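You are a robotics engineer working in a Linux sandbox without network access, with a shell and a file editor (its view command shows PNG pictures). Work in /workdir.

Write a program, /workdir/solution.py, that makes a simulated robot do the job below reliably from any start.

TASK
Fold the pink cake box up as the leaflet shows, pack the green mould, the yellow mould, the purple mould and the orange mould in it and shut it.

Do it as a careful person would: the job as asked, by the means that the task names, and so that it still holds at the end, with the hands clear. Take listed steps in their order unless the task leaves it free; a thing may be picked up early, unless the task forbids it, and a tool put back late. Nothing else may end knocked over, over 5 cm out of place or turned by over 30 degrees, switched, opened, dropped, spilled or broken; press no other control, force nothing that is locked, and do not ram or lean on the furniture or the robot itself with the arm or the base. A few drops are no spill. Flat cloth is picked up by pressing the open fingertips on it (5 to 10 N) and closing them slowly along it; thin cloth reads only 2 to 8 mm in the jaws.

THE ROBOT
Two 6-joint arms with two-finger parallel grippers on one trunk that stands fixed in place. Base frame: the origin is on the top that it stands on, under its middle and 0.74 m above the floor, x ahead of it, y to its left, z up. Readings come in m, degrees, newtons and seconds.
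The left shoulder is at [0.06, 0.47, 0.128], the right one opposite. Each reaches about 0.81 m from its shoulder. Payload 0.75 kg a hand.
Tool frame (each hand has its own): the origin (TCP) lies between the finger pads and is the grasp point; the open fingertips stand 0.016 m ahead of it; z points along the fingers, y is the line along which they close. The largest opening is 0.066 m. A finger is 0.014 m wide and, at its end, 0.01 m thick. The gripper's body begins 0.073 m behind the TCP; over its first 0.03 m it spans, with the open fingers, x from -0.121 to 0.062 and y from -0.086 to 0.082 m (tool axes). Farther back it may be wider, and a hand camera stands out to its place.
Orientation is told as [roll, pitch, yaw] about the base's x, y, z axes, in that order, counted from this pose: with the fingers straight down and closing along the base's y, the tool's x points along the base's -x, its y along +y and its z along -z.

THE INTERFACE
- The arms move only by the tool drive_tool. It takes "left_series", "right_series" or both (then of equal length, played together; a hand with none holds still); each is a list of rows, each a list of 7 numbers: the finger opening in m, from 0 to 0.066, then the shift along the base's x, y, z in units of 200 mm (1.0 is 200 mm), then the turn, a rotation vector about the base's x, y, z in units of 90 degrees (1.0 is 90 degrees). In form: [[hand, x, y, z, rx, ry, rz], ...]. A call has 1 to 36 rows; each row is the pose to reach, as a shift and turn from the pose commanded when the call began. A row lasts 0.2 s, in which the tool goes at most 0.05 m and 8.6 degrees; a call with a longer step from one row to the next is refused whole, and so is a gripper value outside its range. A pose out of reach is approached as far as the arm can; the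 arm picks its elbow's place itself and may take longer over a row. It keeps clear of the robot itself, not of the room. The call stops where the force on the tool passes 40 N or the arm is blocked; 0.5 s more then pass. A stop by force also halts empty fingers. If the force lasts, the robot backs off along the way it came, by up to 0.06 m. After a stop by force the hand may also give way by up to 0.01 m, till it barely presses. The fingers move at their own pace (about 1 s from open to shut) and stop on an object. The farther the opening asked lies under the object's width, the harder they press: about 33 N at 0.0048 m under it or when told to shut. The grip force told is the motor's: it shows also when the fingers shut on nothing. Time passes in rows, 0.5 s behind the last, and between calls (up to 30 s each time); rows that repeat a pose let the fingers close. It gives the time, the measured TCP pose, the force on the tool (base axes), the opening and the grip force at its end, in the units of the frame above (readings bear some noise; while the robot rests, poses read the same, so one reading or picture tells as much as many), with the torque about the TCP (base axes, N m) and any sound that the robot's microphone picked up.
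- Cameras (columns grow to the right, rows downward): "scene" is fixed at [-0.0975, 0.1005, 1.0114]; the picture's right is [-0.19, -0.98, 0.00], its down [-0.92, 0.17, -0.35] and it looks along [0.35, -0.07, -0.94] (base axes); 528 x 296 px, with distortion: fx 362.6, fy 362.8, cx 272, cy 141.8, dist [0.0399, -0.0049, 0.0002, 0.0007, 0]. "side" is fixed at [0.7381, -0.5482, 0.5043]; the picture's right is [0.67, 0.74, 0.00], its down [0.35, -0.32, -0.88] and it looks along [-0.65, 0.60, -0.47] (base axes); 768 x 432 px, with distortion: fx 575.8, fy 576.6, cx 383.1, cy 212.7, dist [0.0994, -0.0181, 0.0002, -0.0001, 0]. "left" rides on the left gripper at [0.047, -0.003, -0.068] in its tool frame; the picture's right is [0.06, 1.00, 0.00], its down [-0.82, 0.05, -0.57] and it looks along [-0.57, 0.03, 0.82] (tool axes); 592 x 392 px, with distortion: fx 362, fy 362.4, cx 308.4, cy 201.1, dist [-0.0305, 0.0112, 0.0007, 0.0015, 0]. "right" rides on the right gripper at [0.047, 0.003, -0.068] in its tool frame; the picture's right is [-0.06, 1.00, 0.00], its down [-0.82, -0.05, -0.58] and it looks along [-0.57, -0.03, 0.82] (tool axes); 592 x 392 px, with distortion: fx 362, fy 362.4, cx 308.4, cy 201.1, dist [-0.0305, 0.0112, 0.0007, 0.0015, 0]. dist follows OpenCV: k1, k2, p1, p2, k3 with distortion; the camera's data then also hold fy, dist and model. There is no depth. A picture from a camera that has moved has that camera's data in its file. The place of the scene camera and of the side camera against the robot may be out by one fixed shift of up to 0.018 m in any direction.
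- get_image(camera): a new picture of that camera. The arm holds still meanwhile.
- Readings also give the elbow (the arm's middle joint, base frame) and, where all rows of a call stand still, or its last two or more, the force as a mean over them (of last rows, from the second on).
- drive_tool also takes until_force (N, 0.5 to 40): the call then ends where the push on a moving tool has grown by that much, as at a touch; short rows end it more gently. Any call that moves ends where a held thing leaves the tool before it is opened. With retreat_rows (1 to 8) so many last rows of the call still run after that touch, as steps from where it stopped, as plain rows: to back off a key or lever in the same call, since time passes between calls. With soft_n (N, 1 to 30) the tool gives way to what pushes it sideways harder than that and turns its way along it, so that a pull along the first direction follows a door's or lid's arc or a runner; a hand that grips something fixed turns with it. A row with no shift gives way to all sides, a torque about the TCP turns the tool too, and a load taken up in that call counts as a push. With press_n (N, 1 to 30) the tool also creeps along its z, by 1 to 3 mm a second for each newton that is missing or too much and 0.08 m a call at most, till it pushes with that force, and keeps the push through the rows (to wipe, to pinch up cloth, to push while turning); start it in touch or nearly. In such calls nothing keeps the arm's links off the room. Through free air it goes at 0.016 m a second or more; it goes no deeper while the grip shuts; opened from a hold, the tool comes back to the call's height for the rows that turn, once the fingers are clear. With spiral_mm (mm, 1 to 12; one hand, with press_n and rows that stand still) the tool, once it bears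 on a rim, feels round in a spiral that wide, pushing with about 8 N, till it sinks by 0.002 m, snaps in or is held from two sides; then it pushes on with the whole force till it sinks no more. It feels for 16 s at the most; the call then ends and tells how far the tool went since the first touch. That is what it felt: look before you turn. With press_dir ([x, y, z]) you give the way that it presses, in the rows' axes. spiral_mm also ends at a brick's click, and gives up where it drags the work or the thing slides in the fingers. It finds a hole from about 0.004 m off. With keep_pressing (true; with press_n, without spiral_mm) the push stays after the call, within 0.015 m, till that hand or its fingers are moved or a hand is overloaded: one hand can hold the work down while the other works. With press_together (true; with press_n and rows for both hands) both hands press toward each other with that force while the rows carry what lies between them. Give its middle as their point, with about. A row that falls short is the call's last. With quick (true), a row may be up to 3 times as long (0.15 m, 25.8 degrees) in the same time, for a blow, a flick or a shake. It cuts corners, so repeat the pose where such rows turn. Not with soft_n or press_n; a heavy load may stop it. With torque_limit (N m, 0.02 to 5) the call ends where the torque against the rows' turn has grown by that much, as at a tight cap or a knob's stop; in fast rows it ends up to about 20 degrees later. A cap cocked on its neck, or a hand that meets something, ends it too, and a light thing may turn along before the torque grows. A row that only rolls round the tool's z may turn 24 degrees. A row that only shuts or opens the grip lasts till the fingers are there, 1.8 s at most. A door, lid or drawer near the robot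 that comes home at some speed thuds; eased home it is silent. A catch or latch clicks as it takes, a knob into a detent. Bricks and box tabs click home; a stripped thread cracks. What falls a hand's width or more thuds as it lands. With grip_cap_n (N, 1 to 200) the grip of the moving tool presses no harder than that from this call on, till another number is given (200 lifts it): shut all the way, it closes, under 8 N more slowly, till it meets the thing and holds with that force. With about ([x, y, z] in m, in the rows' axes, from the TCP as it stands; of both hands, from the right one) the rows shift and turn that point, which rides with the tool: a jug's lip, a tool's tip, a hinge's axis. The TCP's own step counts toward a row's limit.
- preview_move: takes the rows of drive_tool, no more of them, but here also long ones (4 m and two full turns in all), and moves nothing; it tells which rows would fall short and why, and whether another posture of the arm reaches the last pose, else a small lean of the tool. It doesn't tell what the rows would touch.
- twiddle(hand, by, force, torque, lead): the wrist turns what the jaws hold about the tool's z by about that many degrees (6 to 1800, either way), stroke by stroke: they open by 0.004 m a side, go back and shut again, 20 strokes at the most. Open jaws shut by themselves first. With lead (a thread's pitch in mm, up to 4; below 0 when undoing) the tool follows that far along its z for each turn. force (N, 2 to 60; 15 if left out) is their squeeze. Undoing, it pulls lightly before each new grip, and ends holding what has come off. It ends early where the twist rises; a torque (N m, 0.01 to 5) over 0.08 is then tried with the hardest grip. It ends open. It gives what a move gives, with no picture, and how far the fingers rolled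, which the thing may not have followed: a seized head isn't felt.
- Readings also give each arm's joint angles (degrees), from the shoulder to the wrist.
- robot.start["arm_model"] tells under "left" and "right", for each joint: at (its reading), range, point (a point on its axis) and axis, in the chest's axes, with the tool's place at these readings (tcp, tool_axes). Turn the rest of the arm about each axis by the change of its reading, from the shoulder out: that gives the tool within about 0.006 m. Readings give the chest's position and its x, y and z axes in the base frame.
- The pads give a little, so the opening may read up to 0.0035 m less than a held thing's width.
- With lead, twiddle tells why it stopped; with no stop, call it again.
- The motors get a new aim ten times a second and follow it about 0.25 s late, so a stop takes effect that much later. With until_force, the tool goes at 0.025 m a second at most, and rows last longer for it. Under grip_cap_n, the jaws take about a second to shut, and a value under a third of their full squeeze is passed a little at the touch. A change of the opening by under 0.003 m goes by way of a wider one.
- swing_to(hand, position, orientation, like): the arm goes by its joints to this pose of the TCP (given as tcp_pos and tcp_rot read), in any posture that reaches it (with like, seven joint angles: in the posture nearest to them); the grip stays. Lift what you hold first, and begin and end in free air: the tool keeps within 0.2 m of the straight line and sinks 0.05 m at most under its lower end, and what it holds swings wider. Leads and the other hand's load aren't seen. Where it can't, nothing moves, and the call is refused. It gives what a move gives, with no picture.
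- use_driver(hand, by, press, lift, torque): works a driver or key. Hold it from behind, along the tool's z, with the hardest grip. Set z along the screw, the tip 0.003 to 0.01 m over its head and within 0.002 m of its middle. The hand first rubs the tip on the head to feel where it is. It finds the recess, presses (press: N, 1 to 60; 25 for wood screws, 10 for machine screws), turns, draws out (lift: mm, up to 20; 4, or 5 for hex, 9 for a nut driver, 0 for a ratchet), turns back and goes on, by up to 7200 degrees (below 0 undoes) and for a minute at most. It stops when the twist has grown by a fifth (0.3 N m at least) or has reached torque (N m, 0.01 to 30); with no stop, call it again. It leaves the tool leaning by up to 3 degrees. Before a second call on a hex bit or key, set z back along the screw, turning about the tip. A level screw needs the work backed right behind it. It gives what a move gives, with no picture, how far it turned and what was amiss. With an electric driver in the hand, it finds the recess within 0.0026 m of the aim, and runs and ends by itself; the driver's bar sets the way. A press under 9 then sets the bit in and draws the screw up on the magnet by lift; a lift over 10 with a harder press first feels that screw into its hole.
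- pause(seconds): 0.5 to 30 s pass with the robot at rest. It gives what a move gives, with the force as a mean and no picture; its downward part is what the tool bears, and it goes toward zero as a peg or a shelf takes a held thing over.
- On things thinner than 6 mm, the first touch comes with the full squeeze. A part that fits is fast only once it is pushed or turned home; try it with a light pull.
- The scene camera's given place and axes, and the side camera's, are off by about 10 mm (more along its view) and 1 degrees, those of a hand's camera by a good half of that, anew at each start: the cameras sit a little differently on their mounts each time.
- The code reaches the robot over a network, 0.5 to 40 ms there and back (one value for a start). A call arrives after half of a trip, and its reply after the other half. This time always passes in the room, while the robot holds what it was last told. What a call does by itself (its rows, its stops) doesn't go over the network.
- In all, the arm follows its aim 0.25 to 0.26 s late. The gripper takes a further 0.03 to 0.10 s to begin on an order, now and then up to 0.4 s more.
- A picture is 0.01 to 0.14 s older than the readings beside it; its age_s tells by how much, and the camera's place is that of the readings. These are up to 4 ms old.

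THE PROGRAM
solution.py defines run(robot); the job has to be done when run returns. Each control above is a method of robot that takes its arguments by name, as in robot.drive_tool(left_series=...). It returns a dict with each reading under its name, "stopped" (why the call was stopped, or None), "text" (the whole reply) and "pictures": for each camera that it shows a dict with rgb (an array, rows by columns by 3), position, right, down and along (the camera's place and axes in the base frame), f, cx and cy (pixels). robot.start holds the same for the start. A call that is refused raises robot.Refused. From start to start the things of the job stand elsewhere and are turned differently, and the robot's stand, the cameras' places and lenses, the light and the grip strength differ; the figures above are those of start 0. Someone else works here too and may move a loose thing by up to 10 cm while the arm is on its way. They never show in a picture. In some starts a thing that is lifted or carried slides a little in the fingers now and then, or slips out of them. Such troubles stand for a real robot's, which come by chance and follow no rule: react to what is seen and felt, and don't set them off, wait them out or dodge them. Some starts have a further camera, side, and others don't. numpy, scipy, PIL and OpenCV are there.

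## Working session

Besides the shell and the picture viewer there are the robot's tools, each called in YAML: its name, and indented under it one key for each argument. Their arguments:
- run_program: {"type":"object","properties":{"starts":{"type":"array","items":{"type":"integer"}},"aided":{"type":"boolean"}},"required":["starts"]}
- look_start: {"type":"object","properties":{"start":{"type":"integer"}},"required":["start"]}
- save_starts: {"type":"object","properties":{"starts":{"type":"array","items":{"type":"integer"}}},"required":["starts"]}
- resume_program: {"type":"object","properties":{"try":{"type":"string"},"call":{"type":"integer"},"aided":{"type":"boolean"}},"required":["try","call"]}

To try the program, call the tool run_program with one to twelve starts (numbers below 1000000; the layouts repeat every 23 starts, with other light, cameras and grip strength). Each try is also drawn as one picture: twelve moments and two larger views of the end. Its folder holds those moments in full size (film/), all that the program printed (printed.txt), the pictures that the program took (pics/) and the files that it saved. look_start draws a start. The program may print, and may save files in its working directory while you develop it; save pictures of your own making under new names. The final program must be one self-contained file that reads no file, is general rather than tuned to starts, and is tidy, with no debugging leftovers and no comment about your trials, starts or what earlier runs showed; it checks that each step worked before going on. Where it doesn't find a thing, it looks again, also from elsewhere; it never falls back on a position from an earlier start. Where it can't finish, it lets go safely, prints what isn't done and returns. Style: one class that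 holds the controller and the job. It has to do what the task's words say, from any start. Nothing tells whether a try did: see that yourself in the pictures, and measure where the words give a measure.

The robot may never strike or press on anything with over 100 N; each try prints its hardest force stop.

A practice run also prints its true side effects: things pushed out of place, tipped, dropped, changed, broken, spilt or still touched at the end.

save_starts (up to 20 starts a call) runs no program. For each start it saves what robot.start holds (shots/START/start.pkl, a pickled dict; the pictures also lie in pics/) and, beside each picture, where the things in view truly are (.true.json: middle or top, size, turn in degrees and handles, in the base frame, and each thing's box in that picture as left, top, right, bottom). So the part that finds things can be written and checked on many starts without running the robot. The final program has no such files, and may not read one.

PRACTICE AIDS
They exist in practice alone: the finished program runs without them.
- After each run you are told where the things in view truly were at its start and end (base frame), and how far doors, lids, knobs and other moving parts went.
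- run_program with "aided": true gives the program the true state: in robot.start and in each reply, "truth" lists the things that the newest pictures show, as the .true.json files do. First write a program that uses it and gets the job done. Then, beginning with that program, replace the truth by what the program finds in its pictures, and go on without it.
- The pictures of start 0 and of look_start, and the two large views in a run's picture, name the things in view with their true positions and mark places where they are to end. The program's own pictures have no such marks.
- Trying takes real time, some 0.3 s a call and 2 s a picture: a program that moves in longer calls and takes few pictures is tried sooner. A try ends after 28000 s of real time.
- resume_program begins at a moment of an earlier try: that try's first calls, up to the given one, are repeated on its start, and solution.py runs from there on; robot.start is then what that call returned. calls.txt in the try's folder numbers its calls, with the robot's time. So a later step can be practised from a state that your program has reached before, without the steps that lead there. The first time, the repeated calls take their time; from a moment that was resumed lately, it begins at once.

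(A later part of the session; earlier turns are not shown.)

```bash
cd /workdir/src; cat c_see.py
```

```text
    # ---- The box's model

    def placed(self, angles=()):
        """Axes and origin that take each panel from the flat blank to the base frame."""
        est, angles = self.est, dict(angles)
        places = {'base': (turn(Z, est['yaw']), np.array([est['x'], est['y'], 0]))}
        for name, panel in PANELS.items():
            if panel.parent:
                fold = turn((panel.out[1], -panel.out[0], 0), angles.get(name, est[name]))
                axes, origin = places[panel.parent]
                places[name] = axes @ fold, origin + axes @ (panel.hinge - fold @ panel.hinge)
        return places

    def on_panel(self, name, x, y, z, angles=()):
        axes, origin = self.placed(angles)[name]
        return origin + axes @ (x, y, z), axes

    def on_box(self, x, y, z):
        return self.on_panel('base', x, y, z)[0]

    def in_box(self, point):
        axes, origin = self.placed()['base']
        return (point - origin) @ axes

    def turned(self, axes):
        """Axes or a direction given in the box frame, in the base frame."""
        return turn(Z, self.est['yaw']) @ axes

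    # ---- Vision

    def develop(self, camera, picture):
        """An undistorted picture with its redness and a vote on each pixel: pink, not or unknown."""
        lens = np.array([[picture['f'], 0, picture['cx']], [0, picture['fy'], picture['cy']], [0, 0, 1]])
        rgb = picture['rgb'].astype(np.float32)
        rgb, inside = (cv2.undistort(image, lens, np.asarray(picture['dist'])) for image in (rgb, 0 * rgb[..., 0] + 1))
        red, green, blue = cv2.GaussianBlur(rgb, (0, 0), .6).transpose(2, 0, 1)
        pinkness = (.65 * red + .35 * blue - green) / ((red + green + blue) / 3 + 20)
        vote = np.where(red > 248, np.clip((pinkness - .01) / .02, 0, 1), np.clip((pinkness - .08) / .04, -1, 1))
        vote[blue < .6 * green] = -1
        self.pictures += 1
        view = SimpleNamespace(
            camera=camera, name=self.pictures, lens=lens, rgb=rgb, redness=red - green, vote=vote,
            place=1000 * np.asarray(picture['position']),
            axes=Rotation.from_matrix(np.c_[picture['right'], picture['down'], picture['along']]).as_matrix())
        hidden = (inside < .99).astype(np.uint8)
        balls = [(p, 22) for p in line(*POLE[::2], 30)] + [(20 * Z, 48)]
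        for h in SIDE:
            tip, axes, joints, _ = self.chain(h, self.true_joints(h))
            if h == camera:
                view.joints = self.read_joints(h)
                dark = (rgb.max(2) < 75).astype(np.uint8)
                hidden |= cv2.dilate(cv2.morphologyEx(dark, cv2.MORPH_OPEN, np.ones((11, 11))), np.ones((11, 11)))
            else:
                balls += [(p, 14) for p in hand_points(tip, axes, self.opening(h))]
                balls += [(p, 48) for a, b in (joints[1:3], joints[2:4]) for p in line(a, b, 14)]
        centres, radii = map(np.array, zip(*balls))
        place, axes = self.camera(view)
        for pixel, radius, depth in zip(self.project(view, centres), radii, (centres - place) @ axes[:, 2]):
            if depth > 2 * radius:
                cv2.circle(hidden, tuple(map(int, pixel)), int(lens[0, 0] * radius / depth + 1), 1, -1)
        view.hidden = hidden > 0
        view.vote[view.hidden] = 0
        return view

    def photograph(self, camera):
        return self.develop(camera, self.robot.get_image(camera=camera)['pictures'][camera])

    def camera(self, view):
        """Where the camera truly was: its place and axes, with the estimated errors taken out."""
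        place, axes = view.place, view.axes
        if view.camera in SIDE:
            read = self.tool(view.camera, view.joints, true=False)
            true = self.tool(view.camera, view.joints + self.vector(view.camera + ' joints'))
            change = true[1] @ read[1].T
            place, axes = true[0] + change @ (place - read[0]), change @ axes
        error = self.vector(view.camera) + self.vector(view.name)
        return place + axes @ error[3:], axes @ spin(error[:3])

    def project(self, view, points):
        place, axes = self.camera(view)
        local = (points - place) @ axes @ view.lens.T
        return local[..., :2] / np.maximum(local[..., 2:], 20)

    def rays(self, view, pixels):
        place, axes = self.camera(view)
        return place, np.c_[pixels, np.ones(len(pixels))] @ np.linalg.inv(view.lens).T @ axes.T

    def outline(self, view, placed):
        """The pixels that the box would cover."""
        corners = [origin + (PANELS[name].outline + 1.5 * Z) @ axes.T for name, (axes, origin) in placed.items()]
        pixels = (16 * self.project(view, np.concatenate(corners))).astype(np.int32)
        mask = np.zeros(view.vote.shape, np.uint8)
        for polygon in np.split(pixels, np.cumsum([len(c) for c in corners])[:-1]):
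            cv2.fillConvexPoly(mask, polygon, 1, shift=4)
        return mask > 0

    def overlap(self, views):
        """The pink area that the box explains less the other area that it covers, in cm²."""
        placed = self.placed()
        return sum(view.vote[self.outline(view, placed)].sum()
                   * (norm(view.place - placed['base'][1]) / view.lens[0, 0] / 10) ** 2 for view in views)

    def search(self, views, spreads, rounds=4):
        """Coarse fit: change one estimate at a time, in ever smaller steps, while the overlap grows."""
        start = {key: self.est[key] for key in spreads}

        def score():
            return self.overlap(views) - sum(((self.est[k] - start[k]) / spreads[k]) ** 2 for k in spreads) / 2

        best = score()
        for size in .5 ** np.arange(rounds):
            for _ in range(6):
                before = best
                for key, way in product(spreads, (size, -size)):
                    self.est[key] += way * spreads[key]
                    value = score()
                    if value > best:
                        best = value
                    else:
                        self.est[key] -= way * spreads[key]
                if best == before:
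                    break
        return best

    def marks(self, chosen):
        """Pairs of points along the panels' edges, in the base frame."""
        axes, origins = map(np.array, zip(*self.placed().values()))
        return origins[OWNERS[chosen], None] + np.einsum('nij,nkj->nki', axes[OWNERS[chosen]], MARKS[chosen])

    def match(self, view, reach):
        """Where the picture shows the edges at which the model's pink ends, within `reach` pixels."""
        placed, chosen = self.placed(), np.arange(len(MARKS))
        pixels, ahead = self.project(view, self.marks(chosen)).transpose(1, 0, 2)
        normals = unit((ahead - pixels) @ [[0, -1], [1, 0]])
        chosen = chosen[((pixels > 0) & (pixels < view.vote.shape[::-1])).all(1)]

        def pink(offset):
            return meets_pink(*self.rays(view, pixels[chosen] + offset * normals[chosen]), placed)

        normals[chosen[pink(.05)]] *= -1
        for offset in (-.05, .05, -2.5, .9):
            chosen = chosen[pink(offset) == (offset < 0)]
        pixels, normals, steps = pixels[chosen], normals[chosen], np.arange(-reach - 1, reach + 1.1, .5)
        across = (pixels[:, None] + normals[:, None] * steps[:, None]).transpose(2, 0, 1)[::-1]
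        redness = map_coordinates(np.where(view.hidden, np.nan, view.redness), across, order=1, cval=np.nan)
        fall, steps = np.nan_to_num(redness[:, :-4] - redness[:, 4:]), steps[2:-2]
        peak = (fall * np.exp(-(steps / reach) ** 2 / 2)).argmax(1).clip(1, len(steps) - 2)
        before, most, after = (fall[np.arange(len(peak)), peak + i] for i in (-1, 0, 1))
        offset = steps[peak] + (before - after) / np.minimum(before - 2 * most + after, -1e-6) / 4
        good = (most > 10) & (np.minimum(before, after) > 0) & (abs(offset - steps[peak]) < 1)
        view.expected = np.isfinite(redness[:, len(steps) // 2 + 2]).sum()
        view.edges = chosen[good], (pixels + offset[:, None] * normals)[good], normals[good]

    def misfit(self, view):
        chosen, found, normals = view.edges
        return ((self.project(view, self.marks(chosen)[:, 0]) - found) * normals).sum(1)

    def adjust(self, views, priors, scale):
        """One robust Gauss-Newton step on the matched edges; `priors` holds means and spreads."""
        keys = list(priors)
        means, spreads = np.array([priors[key] for key in keys], float).T
        normal, slope = np.diag(spreads ** -2), (np.array([self.est[key] for key in keys]) - means) / spreads ** 2
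        for view in views:
            misfit = self.misfit(view)
            jacobian = np.zeros((len(keys), len(misfit)))
            for i, key in enumerate(keys):
                if isinstance(key, str) or key[0] == view.name or view.camera in str(key[0]):
                    self.est[key] += .01
                    jacobian[i] = (self.misfit(view) - misfit) / .01
                    self.est[key] -= .01
            weighted = jacobian / (1 + (misfit / scale) ** 2)
            normal, slope = normal + weighted @ jacobian.T, slope + weighted @ misfit
        for key, step in zip(keys, np.linalg.solve(normal, slope)):
            self.est[key] -= step
        return dict(zip(keys, np.sqrt(np.diag(np.linalg.inv(normal)))))

    def refine(self, views, priors, reaches=(12, 8, 5, 3, 3)):
        """Fine fit on the edges. Gives how unsure each estimate remains."""
        for reach in reaches:
            for view in views:
                self.match(view, reach if view.camera in SIDE else max(2, reach // 2))
            for _ in range(2):
                doubt = self.adjust(views, priors, reach / 4)
        return doubt

    def support(self, view):
        """The share of the edges that the picture should show which lie where the model has them."""
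        return (abs(self.misfit(view)) < 1.5).sum() / max(view.expected, 30)

    def wobble(self, owner, angle, shift):
        """Priors for the six errors of a camera or of a single view."""
        return {(owner, i): (0, spread) for i, spread in enumerate([angle] * 3 + [shift] * 3)}

    def priors(self, spreads):
        return {key: (self.est[key], spread) for key, spread in spreads.items()}

    def viewpoint(self, hand, target, azimuth, lean, distance, roll):
        """The way point from which the hand's camera sees a target between the open fingers."""
        place, axes = self.mount[hand]
        toward = -tilt(azimuth, lean)[:, 2]
        camera = frame(-toward, turn(Z, roll) @ X) @ turn(X, -6)
        axes = camera @ axes.T
        return Way(target + distance * toward - axes @ place, axes, OPEN)

    def view_from(self, hand, way):
        self.travel(hand, way, rest=2)
        return self.photograph(hand)

    def find_blank(self, view):
        """Locate the flat blank anywhere on the table."""
        rows, columns = np.nonzero(view.vote > .5)
        eye, rays = self.rays(view, np.c_[columns, rows])
        points = eye - rays * eye[2] / rays[:, 2:]
        points = points[(points[:, 0] > -60) & (points[:, 0] < 500) & (abs(points[:, 1]) < 450)]
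        if len(points) < 500:
            return False
        results = []
        for yaw in range(-180, 180, 30):
            self.est.update(zip(POSE, (*(np.median(points, 0) + turn(Z, yaw) @ X * 55)[:2], yaw)))
            results.append((self.search([view], dict(x=30, y=30, yaw=12)), [self.est[key] for key in POSE]))
        self.est.update(zip(POSE, max(results)[1]))
        self.refine([view], self.priors(dict(x=10, y=10, yaw=3)) | self.wobble(view.name, 1, 10))
        return self.support(view) > .5

    def survey(self, hand, count=9):
        """Pictures of the flat blank from postures that differ as much as they can."""
        postures, chosen = [], []
        for azimuth, (lean, distance), roll in product(range(0, 360, 45), ((15, 330), (42, 270)), range(0, 360, 45)):
            way = self.viewpoint(hand, self.on_box(-25, 40 * SIDE[hand], 0), azimuth, lean, distance, roll)
            q = self.solve(hand, way)
            if self.margin(hand, q) > 14 and abs(q[3]) < 110 and self.clearance(hand, q, OPEN) > 50:
                postures.append((q * (3, 2, 2, 1.5, 1.5, .8), way))
        last = self.joints[hand] * (3, 2, 2, 1.5, 1.5, .8)
        for _ in range(min(count, len(postures))):
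            chosen.append(max(postures, key=lambda p: min(norm(p[0] - q) for q in [c[0] for c in chosen] or [last])))
        views = []
        while chosen:
            last, way = chosen.pop(np.argmin([abs(q - last).max() for q, _ in chosen]))
            views.append(self.view_from(hand, way))
        self.park(hand)
        return views

    def calibrate(self, scene, views):
        """Fit the errors of the joints and cameras together with the blank's pose."""
        for view in [scene] + views:
            self.search([view], {(view.name, i): spread for i, spread in enumerate((4, 4, 4, 15, 15, 15))}, 5)
            self.refine([view], self.wobble(view.name, 5, 30))
        views = [view for view in views if self.support(view) > .5]
        if min(sum(view.camera == h for view in views) for h in SIDE) < 5:
            return False
        priors = self.priors(dict(x=20, y=20, yaw=3)) | self.wobble('scene', 1, 10) | self.wobble(scene.name, .002, .02)
        for h in SIDE:
            priors |= self.wobble(h, .6, 5) | self.wobble(h + ' foot', .4, 3)
            priors |= {(h + ' joints', i): (0, spread) for i, spread in enumerate((2, 1, 1, 2.5, 2, 2))}
        for view in views:
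            priors |= self.wobble(view.name, .2, .7)
        for scale in (3, 3, 2):
            self.adjust([scene] + views, priors, scale)
        self.refine([scene] + views, priors, (3,))
        return True

    def find_edge(self, views):
        """The table's front edge: the x at which the colour changes all along y."""
        xs, ys = self.est['x'] + np.arange(-20, 330), np.arange(-450, 450, 5)
        found = []
        for view in views:
            pixels = self.project(view, np.stack(np.broadcast_arrays(xs[:, None], ys, 0), -1)).astype(np.float32)
            colour = np.where((view.hidden | (view.vote > 0))[..., None], np.nan, view.rgb)
            colour = cv2.remap(colour / (colour.sum(2, keepdims=True) + 30), pixels, None, cv2.INTER_LINEAR,
                               borderValue=(np.nan,) * 3)
            change = colour[6:] - colour[:-6]
            seen = np.isfinite(change[..., 0]).sum(1)
            strength = norm(np.nansum(change, 1)) / (seen + 20)
            x = xs[strength.argmax() + 3]
            if strength.max() > .015:
                found.append((view.place[0] < x, x))
        behind = [x for sees_top, x in found if sees_top]
        return np.median(behind if len(behind) > 2 else [x for _, x in found] or [np.inf])

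    def sight(self, view, colour, near=None):
        """The ray to the middle of a mould's patch, or None if the view has no whole one."""
        hue, saturation, value = cv2.cvtColor(view.rgb / 255, cv2.COLOR_RGB2HSV).transpose(2, 0, 1)
        width = 13 if colour in ('yellow', 'orange') else 25
        mask = ((abs(hue - HUES[colour]) < width) & (saturation > .5) & (value > .12)).astype(np.uint8)
        best = .5, None
        for contour in cv2.findContours(cv2.morphologyEx(mask, cv2.MORPH_CLOSE, np.ones((3, 3))),
                                        cv2.RETR_EXTERNAL, cv2.CHAIN_APPROX_NONE)[0]:
            hull = cv2.moments(cv2.convexHull(contour))
            if hull['m00'] > 30:
                eye, (ray,) = self.rays(view, [[hull['m10'] / hull['m00'], hull['m01'] / hull['m00']]])
                depth = (25 - eye[2]) / ray[2]
                size = np.sqrt(hull['m00'] / np.pi) * depth / view.lens[0, 0] / 21
                if -150 < (eye + depth * ray)[0] < self.edge + 10 and abs(size - 1) < best[0]:
                    best = abs(size - 1), (eye, unit(ray))
        return best[1]

    def note_moulds(self, view):
        """Update the moulds that a view shows; one that seems not to have moved keeps its place."""
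        seen = []
        for colour in HUES:
            sight = self.sight(view, colour)
            if sight:
                foot = sight[0] + sight[1] * (25 - sight[0][2]) / sight[1][2] - 17 * Z
                if norm(foot - self.moulds.get(colour, np.inf)) > 12:
                    self.moulds[colour] = foot
                seen.append(colour)
        return seen
```

```bash
cd /workdir/src; sed -n 1,330p d_job.py
```

```text
    def get_bearings(self):
        """Find the blank, the moulds and the table's edge, and calibrate arms and cameras on the blank."""
        for hand in (RIGHT, LEFT):
            self.park(hand)
        for _ in range(3):
            scene = self.photograph('scene')
            if not self.find_blank(scene):
                self.est['x'] = np.nan
                if not any(self.find_blank(self.view_from(h, self.viewpoint(h, 200 * X, 60 * SIDE[h], 20, 420, 0)))
                           for h in SIDE):
                    continue
            self.edge = self.find_edge([scene])
            self.note_moulds(scene)
            views = self.survey(RIGHT) + self.survey(LEFT)
            later = self.photograph('scene')
            if abs(later.vote - scene.vote)[self.outline(scene, self.placed())].mean() < .06 \
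                    and self.calibrate(later, views):
                self.edge = self.find_edge([later] + views)
                self.note_moulds(later)
                self.seen = dict(self.est)
                return
        raise RuntimeError('the blank was not found')

    def measure(self, views, loose):
        """Fit pose and angles, starting from the best mix of what was last seen and what is expected."""
        expected = {name: self.est[name] for name in FOLDS if self.est[name] != self.seen[name]}
        pose, mixes = dict(x=12, y=12, yaw=4), []
        self.search(views, pose, 2)
        for share in np.linspace(0, 1, 9):
            self.est.update({name: a + share * (self.seen[name] - a) for name, a in expected.items()})
            mixes.append((self.overlap(views) - 6 * share, {name: self.est[name] for name in expected}))
        self.est.update(max(mixes, key=lambda mix: mix[0])[1])
        loose = ({'back': 6} if self.est['back'] else {}) | dict.fromkeys(expected, 8) | loose
        self.search(views, pose | loose, 4)
        priors = self.priors(pose | {name: 1.5 for name in FOLDS if self.est[name]} | dict.fromkeys(loose, 4))
        for view in views:
            priors |= self.wobble(view.name, *((.1, .5) if view.camera in SIDE else (.04, .5)))
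        self.refine(views, priors)
        return sum((abs(self.misfit(v)) < 1.5).sum() for v in views) / max(60, sum(v.expected for v in views))

    def assume(self, angles, spread):
        """Take these panels to stand at about these angles, whatever was seen of them before."""
        self.est.update(angles)
        self.seen.update(angles)
        self.disturbed = dict.fromkeys(angles, spread)

    def recognise(self, views):
        """Measure the box in these views. If it fits badly, it may have been bent or moved."""
        expected, best = dict(self.est), (.5, None)
        bent = {name: 12 for name in FOLDS if self.est[name]} | self.disturbed
        shifts = sorted(product((0, -70, 70), repeat=2), key=norm)
        for loose, (x, y) in [(self.disturbed, (0, 0)), (bent, (0, 0)), *product([self.disturbed], shifts[1:])]:
            self.est.update(x=expected['x'] + x, y=expected['y'] + y)
            self.search(views, dict(x=30, y=30, yaw=10), 2)
            support = self.measure(views, loose) if self.overlap(views) > 0 else 0
            if support > best[0] + .03:
                best = support, dict(self.est)
            self.est.update(expected)
            if best[0] > (.72 if loose is not bent else .6):
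                break
        if best[1]:
            self.est.update(best[1])
            self.seen, self.disturbed = best[1], {}
        return bool(best[1])

    def look(self, *hands, lean=42):
        """Measure the box again, with the scene camera and these hands' cameras or the free one."""
        for azimuths in ((50, 70, 30, 90), (90, 20, 70, 110), (20, 50, 0)):
            views = []
            for hand in hands or [OTHER[self.holder]]:
                k, middle = SIDE[hand], self.on_box(-15, 0, 25 + 45 * sin(self.est['back']))

                def plan(azimuth, distance, roll):
                    return [self.viewpoint(hand, middle, k * azimuth, lean, distance, k * (azimuth + roll))]

                choices = product(azimuths, (340, 400), (180, 135, 225, 90, 270))
                views.append(self.view_from(hand, *self.choose(hand, plan, choices, margin=15, room=50)))
            views.append(self.photograph('scene'))
            if self.recognise(views):
                self.visible = {colour for view in views[::-1] for colour in self.note_moulds(view)}
                return
        raise RuntimeError('the box was not recognised')

    # ---- Holding the box

    def across(self, x, y, heading, side=1):
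        """A maker of way points in the upright plane through (x, y) of the box, across a crease.

        It takes the distance out and up, the pitch of the line along which the jaws close, and the
        opening. With `face` -1 or 1 the place is that of the inner or outer finger's pad.
        """
        origin, out = self.on_box(x, y, 0), self.turned(turn(Z, heading) @ X)

        def way(r, z, pitch, gap=0, face=0, lean=0, press=0):
            pitched = turn(np.cross(out, Z), pitch)
            return Way(origin + r * out + z * Z - pitched @ out * face * gap / 2,
                       pitched @ turn(out, lean) @ frame(-Z, side * out), gap, -press * Z)

        return way

    def fingertip(self, x, y, z, azimuth, lean, roll=0):
        """Shut fingers that touch the point (x, y, z) of the box from above."""
        rise = (7 * abs(cos(roll)) + 10 * abs(sin(roll))) * sin(lean)
        return [Way(self.on_box(x, y, z + rise), self.turned(tilt(azimuth, lean, roll)))]

    def press_down(self, hand, choices, force, height=14, **options):
        way, = self.choose(hand, self.fingertip, choices, **options)
        self.travel(hand, moved(way, height * Z))
        self.move(hand, way, pressing(way, force), speed=40)

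    def tangent(self, name, x, y, axes, angles):
        """Shut fingers that touch the outer face of a panel at its point (x, y)."""
        point, panel = self.on_panel(name, x, y, 0, angles)
        local = SHUT_FINGERS @ axes.T @ panel + (x, y, 0)
        within = (local @ SLABS[name].normals[2:].T - SLABS[name].offsets[2:]).max(1) < 1
        return Way(point - panel[:, 2] * local[within, 2].max(), axes)

    def check_grip(self, hand, thickness, what):
        if self.opening(hand) < thickness:
            raise RuntimeError(f'{what} is not in the {hand} hand')

    def pinch_wall(self, hand, ways, force):
        above, astride = ways[:2]
        self.travel(hand, above)
        self.move(hand, astride)
        self.move(hand, astride._replace(gap=0))
        self.move(hand, pressing(astride._replace(gap=0), force), rest=1)
        self.check_grip(hand, 1, 'the wall')
        self.holder = hand

    def grab_front(self, hand, y, force=8, sides=(-1, 1), then=lambda way: []):
        k = SIDE[hand]

        def plan(side, more):
            at = partial(self.across(54.1, k * (y + more / 2), 0, side * k), lean=-k * (20 + more))
            return [at(*radial(75, 89), 30), at(*radial(38, 89), 30), *then(at(*radial(38, 89)))]

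        self.pinch_wall(hand, self.choose(hand, plan, product(sides, (0, 10, 18)),
                                          touch=side_wall(1)[1:] + side_wall(-1)[1:]), force)
        self.est['front'] = 89

    def grab_side(self, hand):
        k = SIDE[hand]

        def plan(side, lean, x):
            way = self.across(x, 104.8 * k, 90 * k, side * k)(*radial(42, 90), 34, lean=lean * k)
            return [backed(way, 36), way]

        touch = side_wall(k) + ['front ear' + SIGN[k], 'back ear' + SIGN[k]]
        choices = (1, 25, 12), (1, 32, 14), (1, 25, 20), (-1, 32, 14)
        self.pinch_wall(hand, self.choose(hand, plan, choices, touch=touch), 10)

    def let_go(self):
        if self.holder:
            hand, self.holder = self.holder, None
            self.lift(hand, 0)
            self.withdraw(hand, 45, 30)
            self.park(hand)

    def slide(self, y, yaw=0):
        """Slide the held box along the table, as far from the trunk as reach and edge allow."""
        place = np.array([min(270, self.edge - 62 - 60 * sin(abs(yaw))), y, 0])
        way, start, angle = self.aim(self.holder), self.on_box(0, 0, 0), yaw - self.est['yaw']
        if norm(place - start) < 15 and abs(angle) < 5:
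            return False
        turns = [(start + u * (place - start), turn(Z, u * angle)) for u in np.linspace(0, 1, 5)]
        ways = [Way(centre + t @ (way.tip - start), t @ way.axes, 0, -2 * Z) for centre, t in turns]
        self.move(self.holder, *ways, ways[-1]._replace(push=way.push))
        self.check_grip(self.holder, 1, 'the wall')
        self.est.update(zip(POSE, (*place[:2], yaw)))
        return True

    def steady(self, hand, grip, y, yaw=0):
        """Have a hand hold the box at y: by the front wall, `grip` from its middle, or by the side."""
        fresh = (self.holder, self.grip) != (hand, grip) or self.opening(hand) < 1
        if fresh:
            self.let_go()
            if grip == 'side':
                self.grab_side(hand)
            else:
                self.grab_front(hand, grip)
            self.grip = grip
        if self.slide(y, yaw) or fresh:
            self.look()

    # ---- Front and back wall

    def drag(self, place, yaw, force=6):
        """Press a fingertip of each hand on the flat blank and slide it."""
        start, first, ways = self.on_box(0, 0, 0), self.est['yaw'], {}

        def plan(k, point, lean):
            return [Way(start + u * (place - start) + turn(Z, a) @ (point[0], k * point[1], 3 + 10 * sin(lean)),
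                        turn(Z, a / 2) @ tilt(90 * k, lean, 90 * k))
                    for u, a in line((0, first), (1, yaw), 7)]

        for hand in (RIGHT, LEFT):
            choices = product([SIDE[hand]], ((-15, 130), (25, 115), (-30, 95)), (15, 5, 25))
            ways[hand] = self.choose(hand, plan, choices, alone=True)
            self.travel(hand, moved(ways[hand][0], 15 * Z))
        self.move_both({h: [w[0], pressing(w[0], force)] for h, w in ways.items()}, 40)
        self.move_both({h: [b._replace(push=force * (.3 * unit(b.tip - a.tip) - Z)) for a, b in zip(w, w[1:])]
                        + [w[-1], moved(w[-1], 20 * Z)] for h, w in ways.items()}, 50)
        self.est.update(zip(POSE, (*place[:2], yaw)))

    def to_edge(self):
        """Lay the blank so that its front wall overhangs the table and its lid is clear of the trunk."""
        yaw = np.interp(self.edge, (260, 360), (20, 0))
        place = np.array([self.edge - 12 - (turn(Z, yaw) @ (54.1, -25, 0))[0], -130, 0])
        for _ in range(4):
            miss = self.on_box(0, 0, 0) - place
            if abs(miss[0]) < 10 and abs(miss[1]) < 16 and abs(self.est['yaw'] - yaw) < 6:
                return
            self.drag(place, yaw)
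            self.look(LEFT, RIGHT)
        raise RuntimeError('the blank does not slide to the edge')

    @staticmethod
    def scoop(at, length, angle, gap, depth, lean):
        """The outer finger under the free end of a flap that stands at this angle."""
        finger = max(angle, 42)
        return at(length * cos(angle) + 1.5 * sin(angle) - depth * cos(finger),
                  1.5 + length * sin(angle) - 1.5 * cos(angle) - depth * sin(finger), finger - 90, gap, 1, lean)

    def fold_front(self):
        """Scoop the overhanging front wall up, pinch it and overbend it so that it rests upright."""
        self.to_edge()
        at = self.across(54.1, -25, 0, -1)

        def plan(lean, pinch):
            sweep = (0, 66), (16, 60), (32, 50), (42, 34), (pinch - 6, 20), (pinch, 12)
            return [at(r, z, pitch, OPEN, 1, lean) for r, z, pitch in ((74, 14, -30), (66, -22, -35), (44, -22, -48))] \
                + [self.scoop(at, 56.5, a, gap, 20, lean * min(1, (pinch - a) / 30)) for a, gap in sweep] \
                + [at(*radial(40, pinch))] + [at(*radial(40, a), press=3) for a in span(pinch, 149, 10)]

        ways = self.choose(RIGHT, plan, ((0, 54), (15, 60), (25, 66), (35, 70)), slice(10), touch=PANELS, alone=True)
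        self.park(LEFT)
        self.travel(RIGHT, ways[0])
        self.press_down(LEFT, [(38, 45, 3, 110, lean) for lean in (30, 38, 45)], 16)
        self.move(RIGHT, *ways[1:9], speed=55)
        self.move(RIGHT, ways[9], rest=2)
        self.est['front'] = 60
        self.check_grip(RIGHT, 1, 'the front wall')
        self.lift(LEFT, 15)
        self.park(LEFT)
        self.move(RIGHT, *ways[10:])
        self.wait(12)
        self.move(RIGHT, *[at(*radial(40, a), press=2) for a in span(149, 90, 10)])
        self.withdraw(RIGHT, 40, 30)
        self.est.update({'front': 88, 'front ear+': -12, 'front ear-': -12})
        self.look(LEFT, RIGHT)

    def fold_back(self, top=150):
        """Tip the blank to get a finger under the lid's end, then lay the lid over the base and back."""
        def sweep(y, length, axes):
            def pinch(angle):
                lag = angle - 30 * max(0, angle - 110) / (top - 110)
                out, up = np.dot((161, length), cos([angle, lag])), np.dot((161, length), sin([angle, lag]))
                return Way(self.on_box(-54.1 - out, y, 1.5 + up), turn(self.turned(Y), lag - 50) @ axes)

            return [pinch(a) for a in (50, 65, 80, 95, 110, 120, 130, 138, 145, top)]

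        def plan(first, last):
            at, rise = self.across(-54.1, -20, 180), ((18, 66), (26, 56), (35, 40), (42, 26), (50, 14))
            return [at(r, LOWZ, -48, OPEN, 1, first) for r in (219, 183)] \
                + [self.scoop(at, 211, a, gap, 28, np.interp(a, (18, 50), (first, last))) for a, gap in rise] \
                + sweep(-20, 22, at(0, 0, -40, lean=last).axes)

        def tipped(way):
            return swung(way, self.on_box(0, 229, 0), self.turned(X), -24)

        ways = self.choose(RIGHT, plan, product((-20, -32, -10), (-20, -30, -40)), touch=PANELS, alone=True)
        self.travel(RIGHT, ways[0])
        self.grab_front(LEFT, 50, 2, (1,), tipped)
        level = self.aim(LEFT)
        self.move(LEFT, *tipped(level))
        self.check_grip(LEFT, 1, 'the front wall')
        self.move(RIGHT, ways[1], speed=60)
        self.move(LEFT, tipped(level)[0], level)
        self.withdraw(LEFT, 40, 30)
        self.holder = None
        self.press_down(LEFT, [(10, 150, 3, 90, lean) for lean in (35, 28)], 15, 30)
        self.move(RIGHT, *ways[2:7])
        self.move(RIGHT, ways[7], rest=2)
        self.assume({'back': 34, 'lid': 12, 'tuck': 3}, 8)
        self.check_grip(RIGHT, 1, 'the lid')
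        self.recognise([self.photograph(camera) for camera in (LEFT, 'scene')])
        x, y, z = self.in_box(self.tool(RIGHT, self.true_joints(RIGHT))[0])
        ways = sweep(y, np.clip(np.hypot(x + 54.1, z) - 161, 10, 50), ways[7].axes)
        print('    sweep', x, y, z, np.hypot(x + 54.1, z))
        self.move(RIGHT, *ways[1:], speed=120)
        self.est.update(back=138, lid=15, tuck=-32)
        self.lift(LEFT, 15)
        self.press_down(LEFT, [(-8, 60, 22, 90, lean) for lean in (20, 30, 12)], 12, 40, touch=('lid', 'back', 'wing+'))
        self.wait(12)
        self.lift(LEFT, 40)
        self.park(LEFT)
        self.move(RIGHT, *ways[-2:2:-1], speed=150)
        self.withdraw(RIGHT, 45, 30)
        self.assume({'back': 91, 'lid': 1, 'tuck': -12, 'back ear+': -27, 'back ear-': -27}, 12)
        self.look(LEFT, RIGHT)

    def straighten_back(self, k, angle=88.5):
        """Push the back wall upright, with a finger behind the lid's wing."""
        hand, wing = HAND[k], 'wing' + SIGN[k]

        def plan(lean):
            axes = self.turned(tilt(90 * k, lean))
            ways = [self.tangent(wing, -184, k * 122, axes, {'back': a})
                    for a in (min(self.est['back'], angle) - 7, angle, angle - 6)]
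            return [backed(ways[0], 40), *ways, backed(ways[-1], 40)]

        ways = self.choose(hand, plan, ((20,), (28,), (35,)), touch=(wing, 'lid', 'tuck'))
        self.travel(hand, ways[0])
        self.move(hand, *ways[1:3], speed=50, rest=2)
        self.move(hand, *ways[3:])
        self.est['back'] = angle
        self.look()

    # ---- Ears and side walls

    def fold_ear(self, wall, k):
        """Sweep an ear inward with the shut fingers and hold it overbent."""
        hand, name, front = HAND[k], f'{wall} ear{SIGN[k]}', wall == 'front'
        self.steady(OTHER[hand], 72, -85, 0 if k > 0 else np.interp(self.edge, (260, 340), (15, 5)))
        first = self.est[name] - 14
        inward, outward = [first, *span(first, 160, 13)], span(160, 66, 24)

        def plan(azimuths, leans, radii):
            ways = []
```

```bash
cd /workdir/src; sed -n 330,660p d_job.py; cat dbg.py ed.py
```

```text
            ways = []
            for angle in (*inward, *outward):
                azimuth, lean, r = (np.interp(angle, (-40, 0, 50, 100, 150), np.resize(v, 5))
                                    for v in (azimuths, leans, radii))
                axes = self.turned(tilt(k * azimuth, lean, 180 - k * azimuth))
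                ways.append(self.tangent(name, 83 if front else -83, k * (105 + r), axes, {name: angle}))
            return [moved(ways[0], self.turned((0 if front else -8, 0, 45))), *ways, backed(ways[-1], 45)]

        choices = [(0, 12, 34), (40, 16, 34), (55, 24, 34)] if front else [
            ((a, min(a - 12, 78), 50, 28, 5), (lean, max(lean - 3, 42), 42, 36, 34), (42, 42, 40, 36, 35))
            for a, lean in ((84, 49), (88, 46), (90, 53), (78, 52), (98, 42), (108, 38))]
        ways = self.choose(hand, plan, choices, touch=[name], room=9, skip=3)
        self.travel(hand, ways[0])
        self.move(hand, *ways[1:len(inward) + 1], speed=70)
        self.wait(3)
        self.move(hand, *ways[len(inward) + 1:], speed=100)
        self.est[name] = 85
        self.look()

    @staticmethod
    def on_flap(outer, top, inner, distance):
        """Out and up of a point on the inner wall's outer face, for these angles of the three creases."""
        headings = outer, outer + top, outer + top + inner, outer + top + inner - 90
        lengths = 56.1, 6.8, distance, 1.5
        return np.dot(lengths, cos(headings)), 1.5 + np.dot(lengths, sin(headings))

    def raise_side(self, k):
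        """Tip the box so that a finger gets under a side flap, and bend the flap up."""
        hand, names = HAND[k], side_wall(k)
        holder = OTHER[hand]
        self.steady(holder, *((72, -85) if k > 0 else (50, 0)))

        def plan(x, lean):
            at = partial(self.across(x, 108.2 * k, 90 * k, k), lean=lean * k)

            def under(outer, top):
                r, z = self.on_flap(outer, top, top, 28)
                pitch = np.clip(outer + 2 * top - 100, -46, -10)
                return at(r + 10 * cos(pitch), z + 10 * sin(pitch), pitch)

            return [at(135, 44, -48), at(86, 44, -48), *[under(a, .35 * a) for a in span(22, 90, 10)],
                    under(90, 45), at(20, 85, -10), at(65, 90, -10), at(70, 125, -10)]

        ways = self.choose(hand, plan, ((8, 12), (8, 20), (15, 12)), touch=names)
        self.travel(hand, ways[0])
        held = self.aim(holder)
        rest, angle = (110, 15) if self.est['outer' + SIGN[-k]] > 25 else (229, 12)
        up = [moved(held, 0), *swung(held, self.on_box(0, -k * rest, 0), self.turned(X), k * angle)]
        self.move(holder, *up)
        self.check_grip(holder, 1, 'the front wall')
        self.move(hand, ways[1])
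        self.move(holder, *up[-2::-1], held._replace(push=1.5 * held.push))
        self.move(hand, *ways[2:-3], speed=60)
        self.move(hand, *ways[-3:], speed=120)
        self.move(holder, held)
        self.est.update(zip(names, (45, 31, 3)))
        self.look()

    def roll_side(self, k):
        """Stand the outer wall up, roll the inner wall over the ears and press its tabs home."""
        hand, names = HAND[k], side_wall(k)
        self.steady(OTHER[hand], 50, 0)
        for _ in range(2):
            if self.est['back'] < 85:
                self.straighten_back(k)
        outside = 62 + max(40, self.on_flap(*[self.est[name] for name in names], 55)[0])

        def plan(x, lean):
            at = partial(self.across(x, 108.2 * k, 90 * k, k), lean=lean * k)

            def inside(heading, top, pitch, spare=0, press=0):
                r, z = self.on_flap(90, top, heading - 90 - top, np.interp(heading, (220, 255), (46, 43)))
                width = 1.5 + spare - r
                gap = max(width / cos(pitch), width * cos(pitch) + (58 - z) * sin(pitch))
                return at(r, z, pitch, min(64, gap), -1, press=press)

            return [at(r, z, -45, 64, 1) for r, z in ((outside, 85), (outside, 40), (4, 36))] + [
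                inside(*row) for row in ((165, 65, -32, 3), (190, 90, -16, 3, 1), (205, 100, -5, 3, 2), (220, 100, 3, 2, 2),
                                         (235, 100, 6, 0, 2), (245, 85, 10), (255, 72, 11), (270, 70, 11))]

        ways = self.choose(hand, plan, ((4, 12), (6, 16), (8, 20)), touch=names, margin=10, room=8, skip=3)
        self.clicks = 0
        self.travel(hand, ways[0])
        self.move(hand, *ways[1:4], speed=60)
        self.move(hand, *ways[4:8], speed=40)
        self.wait(8)
        self.move(hand, *ways[8:10], speed=30)
        self.move(hand, ways[10]._replace(gap=0), rest=3)
        eased = pressing(ways[10]._replace(gap=self.opening(hand) - 3), 10)
        self.move(hand, eased, rest=1)
        for more in (0, 3.1, 6.2):
            self.move(hand, *[eased._replace(gap=eased.gap + more + x) for x in span(0, 3.1, .4)])
        self.withdraw(hand, 65, 40)
        self.est.update(zip(names, (90, 80, 100)))
        self.look()
        if self.side_stands(k):
            self.press_down(hand, [(4, 104.8 * k, 60.5, k * a, 12, 180 - k * a) for a in (0, 45, 90)], 14, 20, touch=names)
            self.wait(.6)
            self.lift(hand, 30)
            self.look()
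            if self.clicks and self.side_stands(k):
                self.latched.add(k)

    def side_stands(self, k):
        return self.est['outer' + SIGN[k]] > 80 and sum(self.est[name] for name in side_wall(k)) > 250

    # ---- Moulds

    def locate(self, colour):
        """Fix a mould's place from two close views; without it, search from higher up."""
        for distance in (190, 300, 400):
            self.note_moulds(self.photograph('scene'))
            guess = self.moulds.get(colour, np.array([170, 220, 0])) + 19 * Z
            sights = []
            for azimuths in ((-90, -60, -120, -30), (30, 0, 60)):
                def plan(azimuth, roll):
                    return [self.viewpoint(LEFT, guess, azimuth, 22, distance, roll)]

                choices = product(azimuths, (180, 135, 225, 90, 270))
                view = self.view_from(LEFT, *self.choose(LEFT, plan, choices, margin=15, room=35))
                sights.append(self.sight(view, colour))
                self.note_moulds(view)
            if all(sights):
                planes = [(np.eye(3) - np.outer(ray, ray), eye) for eye, ray in sights]
                point = np.linalg.solve(sum(p for p, _ in planes), sum(p @ eye for p, eye in planes))
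                if max(norm(p @ (point - eye)) for p, eye in planes) < 4 and 8 < point[2] < 45:
                    self.moulds[colour] = np.r_[point[:2], np.clip(point[2] - 19.5, 0, 12)]
                    return self.moulds[colour]
        raise RuntimeError(f'the {colour} mould was not found')

    def is_packed(self, colour):
        x, y, _ = self.in_box(self.moulds.get(colour, 999 * X))
        return abs(x) < 45 and abs(y) < 95

    def pack(self, colour):
        """Pinch a mould by its rim and stand it in its place in the row."""
        if not self.packing:
            self.steady(RIGHT, 50, 20)
            self.let_go()
            self.look(LEFT, lean=25)
            self.packing = True
        foot, goal = self.locate(colour), self.on_box(-14, 44 * list(HUES).index(colour) - 66, 3.5)

        def rim(centre, azimuth, sway):
            heading = turn(Z, azimuth)
            return Way(centre + heading @ (17.5, 0, 7 + 6 * sin(sway)), heading @ turn(X, -sway) @ tilt(0, 21, 90))

        def put(sway):
            way = rim(goal, self.est['yaw'], sway)
            return [moved(way, self.turned(shift)) for shift in ((20, 0, 80), (8, 0, 36), (3, 0, 15), (0, 0, 0))]

        sway = max((0, 10, 20, 28), key=lambda s: min(1, self.rate(LEFT, put(s), 14, 1, touch=('base', *HUES))))

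        def get(azimuth):
            way = rim(foot, azimuth, sway)._replace(gap=20)
            return [moved(way, turn(Z, azimuth) @ (8, 0, 45)), way]

        above, astride = self.choose(LEFT, get, product((0, -30, 30, -60, 60, -90, 90)), touch=[colour], skip=3)
        down = put(sway)
        self.travel(LEFT, above)
        self.move(LEFT, astride, speed=60)
        self.move(LEFT, astride._replace(gap=0))
        self.check_grip(LEFT, 1.5, f'the {colour} mould')
        del self.moulds[colour]
        ring = [foot + (22 * cos(a), 22 * sin(a), z) for a in range(0, 360, 45) for z in (0, 21)]
        self.load[LEFT] = (ring - astride.tip) @ astride.axes
        self.lift(LEFT, 80)
        self.check_grip(LEFT, 1.5, f'the {colour} mould')
        self.travel(LEFT, down[0])
        self.check_grip(LEFT, 1.5, f'the {colour} mould')
        self.move(LEFT, *down[1:], speed=60)
        self.load[LEFT] = np.zeros((0, 3))
        self.move(LEFT, down[-1]._replace(gap=9))
        self.move(LEFT, *[way._replace(gap=9) for way in down[-2::-1]])
        self.look(LEFT, lean=25)

    # ---- Lid

    def fold_tuck(self, top=120):
        """Pinch the tuck flap from the side and overbend it."""
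        self.steady(RIGHT, 'side', -30)
        first, rest = self.est['tuck'], .62 * top
        inward = [first, *span(first, top, 12)]

        def plan(slant, side):
            def pinch(angle, gap=0):
                point, axes = self.on_panel('tuck', -251, 78, 1.5, {'tuck': angle})
                return Way(point, axes @ frame((sin(slant), -cos(slant), 0), side * Z), gap)

            return [backed(pinch(first, 44), 40), pinch(first, 44), *map(pinch, (*inward, *span(top, rest, 15))),
                    pinch(rest, 26), backed(pinch(rest, 26), 45)]

        ways = self.choose(LEFT, plan, product((20, 30, 10), (1, -1)), touch=['tuck'])
        self.travel(LEFT, ways[0])
        self.move(LEFT, ways[1])
        self.move(LEFT, ways[2])
        self.check_grip(LEFT, 1, 'the tuck flap')
        self.move(LEFT, *ways[3:len(inward) + 2])
        self.wait(10)
        self.move(LEFT, *ways[len(inward) + 2:])
        self.est['tuck'] = 70
        self.look()

    def fold_wing(self, k, top=148):
        """Sweep a wing in with one finger, then squeeze it against the lid."""
        hand, name, squeezed = HAND[k], 'wing' + SIGN[k], 46 * sin(top) + 3
        self.steady(OTHER[hand], 'side', -30 if k > 0 else 20)

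        def plan(slant, side):
            def at(ahead, out, gap=44):
                point, axes = self.on_panel('lid', -170, k * (97 + out), 1.5 + ahead - gap / 2)
                return Way(point, axes @ frame((cos(slant), -k * sin(slant), 0), side * k * Z), gap)

            return [at(-26, 75), at(-26, 37), at(-12, 37), at(5, 35), at(18, 26), at(26, 14), at(31, 2), at(32, -11),
                    at(32, -40, 40), at(squeezed - 1.5, -40, squeezed), at(56, -40, 64), at(56, 30, 64)]

        ways = self.choose(hand, plan, product((70, 80, 55), (1, -1)), touch=(name, 'lid'))
        self.travel(hand, ways[0])
        self.move(hand, *ways[1:9], speed=60)
        self.move(hand, ways[9])
        self.wait(5)
        self.move(hand, *ways[10:])
        self.est[name] = 86
        self.look()

    def shut(self):
        """With the fingers astride the tuck flap's crease, steer the flap in; then press the lid down."""
        if self.holder:
            self.let_go()
            self.look(LEFT)
        lid, tuck = self.est['lid'], self.est['tuck']

        def plan(y, side):
            def astride(lid, tuck, on_tuck, on_lid, press):
                angles = dict(back=91.4, lid=lid, tuck=tuck)
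                a, b = (self.on_panel(name, x, y, 0, angles)[0] for name, x in (('tuck', -215 - on_tuck), ('lid', on_lid - 215)))
                return Way((a + b) / 2, frame(np.cross(self.turned(Y), a - b), side * (a - b)), norm(a - b), -press * Z)

            def on_top(lid):
                point = self.on_panel('lid', -178, y, 0, dict(back=91.4, lid=lid))[0]
                return Way(point + self.turned(33 * X), self.turned(frame(-Z, side * X)), OPEN, -5 * Z)

            ways = [astride(*row) for row in (
                (lid, tuck, 24, 16, 0), (lid, tuck + 10, 24, 18, 3), (12, 92, 26, 22, 4), (25, 100, 30, 28, 4),
                (38, 105, 35, 35, 3), (50, 110, 38, 38, 3), (58, 112, 37, 38, 3), (66, 110, 32, 38, 3))]
            return [backed(ways[0], 45), *ways, on_top(74), on_top(82), on_top(89)]

        ways = self.choose(LEFT, plan, product((30, 50), (1, -1)), touch=('lid', 'tuck'))
        self.travel(LEFT, ways[0])
        self.move(LEFT, *ways[1:], speed=45)
        self.wait(12)
        self.move(LEFT, moved(ways[-1], 0), moved(ways[-1], 50 * Z), speed=30)
        self.est.update(back=90, lid=89, tuck=90)
        self.look(LEFT, RIGHT)

    # ---- The job

    def steps(self):
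        """For each step: its aim, the panels that it turns, how to tell that it is done, and how to do it."""
        def over(name, angle):
            return [name], lambda: self.est[name] > angle

        yield 'the blank found', [], lambda: bool(self.seen), self.get_bearings
        yield 'the front wall folded', *over('front', 70), self.fold_front
        yield 'the back wall folded', *over('back', 55), self.fold_back
        for k, wall in product((-1, 1), ('back', 'front')):
            name = f'{wall} ear{SIGN[k]}'
            yield f'the {name} folded', *over(name, 65), partial(self.fold_ear, wall, k)
        for k in (1, -1):
            yield f'the side flap{SIGN[k]} raised', *over('outer' + SIGN[k], 25), partial(self.raise_side, k)
        for k in (-1, 1):
            yield (f'the side wall{SIGN[k]} locked', side_wall(k), partial(self.latched.__contains__, k),
                   partial(self.roll_side, k))
        for colour in HUES:
            yield f'the {colour} mould packed', [], partial(self.is_packed, colour), partial(self.pack, colour)
        yield 'the tuck flap folded', *over('tuck', 55), self.fold_tuck
        for k in (1, -1):
            yield f'the wing{SIGN[k]} folded', *over('wing' + SIGN[k], 78), partial(self.fold_wing, k)
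        yield 'the lid shut', *over('lid', 84), self.shut

    def release(self):
        """Open both hands, draw them back and park them."""
        self.holder = None
        for hand in SIDE:
            self.load[hand] = np.zeros((0, 3))
            self.withdraw(hand, 45 if self.aim(hand).tip[2] < 190 else 0, max(30, self.gap[hand]))
        for hand in SIDE:
            self.park(hand)

    def ensure(self, aim, panels, done, do):
        for _ in range(3):
            if done():
                return True
            try:
                do()
            except (RuntimeError, self.robot.Refused) as trouble:
                print(f'Trouble on the way to {aim}: {trouble}')
                self.release()
                if self.seen:
                    self.disturbed = dict.fromkeys(panels, 25)
                    self.look(LEFT, RIGHT)
        return done()

    def work(self):
        left = list(self.steps())
        try:
            while left and self.ensure(*left[0]):
                left.pop(0)
        except (RuntimeError, self.robot.Refused) as trouble:
            print(f'Cannot go on: {trouble}')
        try:
            self.release()
        except (RuntimeError, self.robot.Refused) as trouble:
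            print(f'The hands could not be parked: {trouble}')
        print('Not done: ' + ', '.join(step[0] for step in left) if left else 'The box is packed and shut.')


def run(robot):
    Packer(robot).work()


import pickle, sys, time, traceback
np.set_printoptions(precision=1, suppress=True, linewidth=220)
NAMES = {'front': 'front wall', 'back': 'back wall', 'lid': 'lid', 'tuck': 'tuck flap'}
for k_, n_ in (('+', 'right '), ('-', 'left ')):
    NAMES.update({'front ear' + k_: n_ + 'front ear', 'back ear' + k_: n_ + 'back ear', 'outer' + k_: n_ + 'outer wall',
                  'top' + k_: n_ + 'wall top', 'inner' + k_: n_ + 'inner wall', 'wing' + k_: n_ + 'lid wing'})
SHORT = lambda n: n.replace('front ear', 'fe').replace('back ear', 'be').replace('outer', 'o').replace('inner', 'i')
import builtins
def print(*a):
    with open('log.txt', 'a') as f: builtins.print(*a, file=f)
    if str(a[0]).startswith(('Trouble', 'Cannot', 'Not done', 'The ', 'stopped')): builtins.print(*a, end='; ')
VERBOSE = False; SAVE = True; SIDECAM = False


class Spy:
    def __init__(s, rb):
        s.rb = rb; s.n = 0; s.start = rb.start; s.Refused = rb.Refused; s.tr = {}; s.when = {}; s.box = None; s.tm = []; s.t = 0; s.take(rb.start)
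    def take(s, r):
        s.t = r.get('time', s.t)
        for t in r.get('truth') or ():
            if t['name'] == 'pink cake box': s.box = t
            for k, n in NAMES.items():
                if t['name'] == 'pink cake box ' + n: s.tr[k] = t['now']; s.when[k] = s.n
        if r.get('truth'): s.tm = [t for t in r['truth'] if t['name'] == 'mould'] or s.tm
        if r.get('stopped'): print(f'    STOP #{s.n}', r['stopped'][:70])
        for l in r.get('text', '').splitlines():
            if any(w in l for w in ('click', 'thud', 'crack', 'out of reach')): print(f'    NOTE #{s.n}', l[:120])
        return r
    def __getattr__(s, k):
        def f(**a): s.n += 1; return s.take(getattr(s.rb, k)(**a))
        return f


class Dbg(Packer):
    shown = {}; left = 99; nlog = 0; stop_at = None; raw = {}
    def state(s): return {k: v for k, v in s.__dict__.items() if k not in ('robot', 'raw', 'stop_at')} | {'reading': {k: v for k, v in s.reading.items() if k != 'pictures'}}
    def mark(s, name): pickle.dump(s.state() | {'n': s.robot.n, 't': s.robot.t}, open(f'at_{name}.pkl', 'wb'))
    def truth(s):
        b = s.robot.box
        return dict(s.robot.tr, x=b['centre'][0] * 1e3, y=b['centre'][1] * 1e3, yaw=b['yaw'] - 90, tilt=b['tilt']) if b else {}
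    def develop(s, camera, picture):
        v = super().develop(camera, picture); s.raw = dict(list(s.raw.items())[-24:]); s.raw[v.name] = (camera, picture, {k: x for k, x in s.reading.items() if k not in ('pictures', 'truth')}); return v
    def dump(s, tag, views, before):
        s.nlog += 1
        if SAVE: pickle.dump(dict(tag=tag, state=before, pics=[s.raw[v.name] for v in views], truth=s.truth(), tm=s.robot.tm), open(f'look{s.nlog:02d}.pkl', 'wb'))
    def calibrate(s, scene, views):
        before = pickle.loads(pickle.dumps(s.state())); ok = super().calibrate(scene, views); s.dump('cal', [scene] + views, before)
        print('  cal', ok, 'support', [round(100 * s.support(v)) for v in [scene] + views], 'own', np.std([s.vector(v.name) for v in views], 0).round(2).tolist())
        if VERBOSE:
            for h in SIDE: print('  ', h, s.vector(h + ' joints'), s.vector(h), s.vector(h + ' foot'))
        s.report('cal'); return ok
    def measure(s, views, loose):
        before = pickle.loads(pickle.dumps(s.state())); q = super().measure(views, loose); s.dump('look', views, before | {'disturbed': loose}); s.report(f'look{s.nlog} {q:.2f}'); return q
    def report(s, tag):
        t = s.truth(); o = f'  {tag} t{s.robot.t:.0f} ({s.est["x"]:.0f} {s.est["y"]:.0f} {s.est["yaw"]:.0f})'
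        if t: o += ' err' + str(np.array([s.est[k] - t[k] for k in POSE])) + (f' tilt{t["tilt"]}' if t['tilt'] else '')
        for k in FOLDS:
            fresh = k in t and s.robot.when[k] >= s.robot.n - 4; e = s.est[k] - t[k] if fresh else 0
            if abs(s.est[k] - s.shown.get(k, 0)) > 4 or abs(e) > 5:
                o += f' {SHORT(k)}={s.est[k]:.0f}' + (f'[{t[k]:.0f}]' if abs(e) > 2 else ''); s.shown = {**s.shown, k: s.est[k]}
        print(o)
    def locate(s, colour):
        p = super().locate(colour)
        if s.robot.tm:
            M = np.array([t['centre'] for t in s.robot.tm]) * 1e3 - 10.5 * Z; print('  mould', p, 'err', p - M[norm(M - p).argmin()])
        return p
    def choose(s, hand, plan, choices, part=slice(None), **o):
        choices = list(choices); ways = super().choose(hand, plan, choices, part, **o); r = s.rate(hand, ways[part], **o)
        if r < (1 if VERBOSE else .5):
            q = None; m = []
            for w in ways[part]: q = s.solve(hand, w, q); m.append((s.margin(hand, q), s.clearance(hand, q, w.gap, o.get('skip', 2), o.get('touch', ()), o.get('alone', False))))
            m = np.array(m); print('    tight', plan.__qualname__.split('.')[1], hand, next(c for c in choices if all(np.allclose(a.tip, b.tip) and np.allclose(a.axes, b.axes) for a, b in zip(plan(*c), ways))), 'margin %.0f@%d room %.0f@%d' % (m[:, 0].min(), m[:, 0].argmin(), m[:, 1].min(), m[:, 1].argmin()))
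        return ways
    def play(s, tracks, **o):
        for h, t in tracks.items():
            m = min(s.margin(h, r[0]) for r in t) if not o else 9
            if m < 2: print('    !! margin', h, round(m), traceback.extract_stack()[-3].name)
            if o:
                c = min(s.clearance(h, r[0], r[1]) for r in t)
                if c < 0: print('    !! travel room', h, round(c), traceback.extract_stack()[-3].name)
        super().play(tracks, **o)
        if SIDECAM and not o: s.shoot(); s.say(traceback.extract_stack()[-3].name + ':' + str(traceback.extract_stack()[-3].lineno), *tracks)
    def shoot(s):
        try: r = s.robot.take(s.robot.rb.get_image(camera=s.eye))
        except s.robot.Refused: s.eye = 'scene'; return s.shoot()
        s.robot.n += 1; cv2.imwrite(f's{s.robot.n}.png', r['pictures'][s.eye]['rgb'][..., ::-1])
    eye = 'side'
    def say(s, tag, *hs):
        t = s.truth(); o = f'    {tag} #{s.robot.n}'
        for h in hs: o += f' {h[0].upper()}e{s.tool(h, s.true_joints(h))[0] - s.aim(h).tip} F{np.round(s.reading[h + "_wrist_force"])} g{s.opening(h):.1f}'
        last = getattr(s, 'last', {}); s.last = t
        print(o, ' '.join(f'{SHORT(k)}={v:.0f}' for k, v in t.items() if abs(v - last.get(k, v)) > 1.5))
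    def ensure(s, aim, panels, done, do):
        if s.stop_at and s.stop_at in aim: raise SystemExit
        if not done():
            name = aim[4:].replace(' ', '_'); print(f'{name} #{s.robot.n}')
            if SAVE: s.mark(name)
            s.left -= 1
            if s.left < 0: raise SystemExit
        return super().ensure(aim, panels, done, do)


def go(robot, stop_at=None, steps=99):
    if robot.start['time'] > 0:
        import glob
        def far(f):
            d = pickle.load(open(f, 'rb')); r = d['reading']
            return abs(d.get('t', -9) - robot.start['time']) / 2 + max(abs(np.subtract(r[h + '_joint angles'], robot.start[h + '_joint angles'])).max() for h in SIDE)
        f = min(sorted(glob.glob('/workdir/runs/*/at_*.pkl')), key=far); d = pickle.load(open(f, 'rb')); r = d['reading']; assert far(f) < 3
        print('  resumed', f)
        s = Dbg.__new__(Dbg); s.robot = Spy(robot); s.robot.n = d.pop('n'); s.__dict__.update(d); s.reading = robot.start if 'left_tcp_pos' in robot.start else r
    else: s = Dbg(Spy(robot))
    s.stop_at = stop_at; s.left = steps
    try: s.work()
    except SystemExit: s.mark('end'); print('stopped at', s.robot.n)
    return s
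def sub(f,a,b,n=1):
    s=open(f).read(); assert s.count(a)>=1,(f,a); assert n==0 or s.count(a)==1,('many',f,a); open(f,'w').write(s.replace(a,b))
def meth(f,name,text):
    import re
    s=open(f).read(); m=re.search(r'^    (@staticmethod\n    )?def '+name+r'\(',s,re.M); e=re.search(r'^(    (def |@|# ----)|def |\ndef )',s[m.end():],re.M)
    open(f,'w').write(s[:m.start()]+(text.strip('\n')+'\n\n' if text else '')+(s[m.end()+e.start():] if e else ''))
A,B,C,D='a_head.py','b_arm.py','c_see.py','d_job.py'
```

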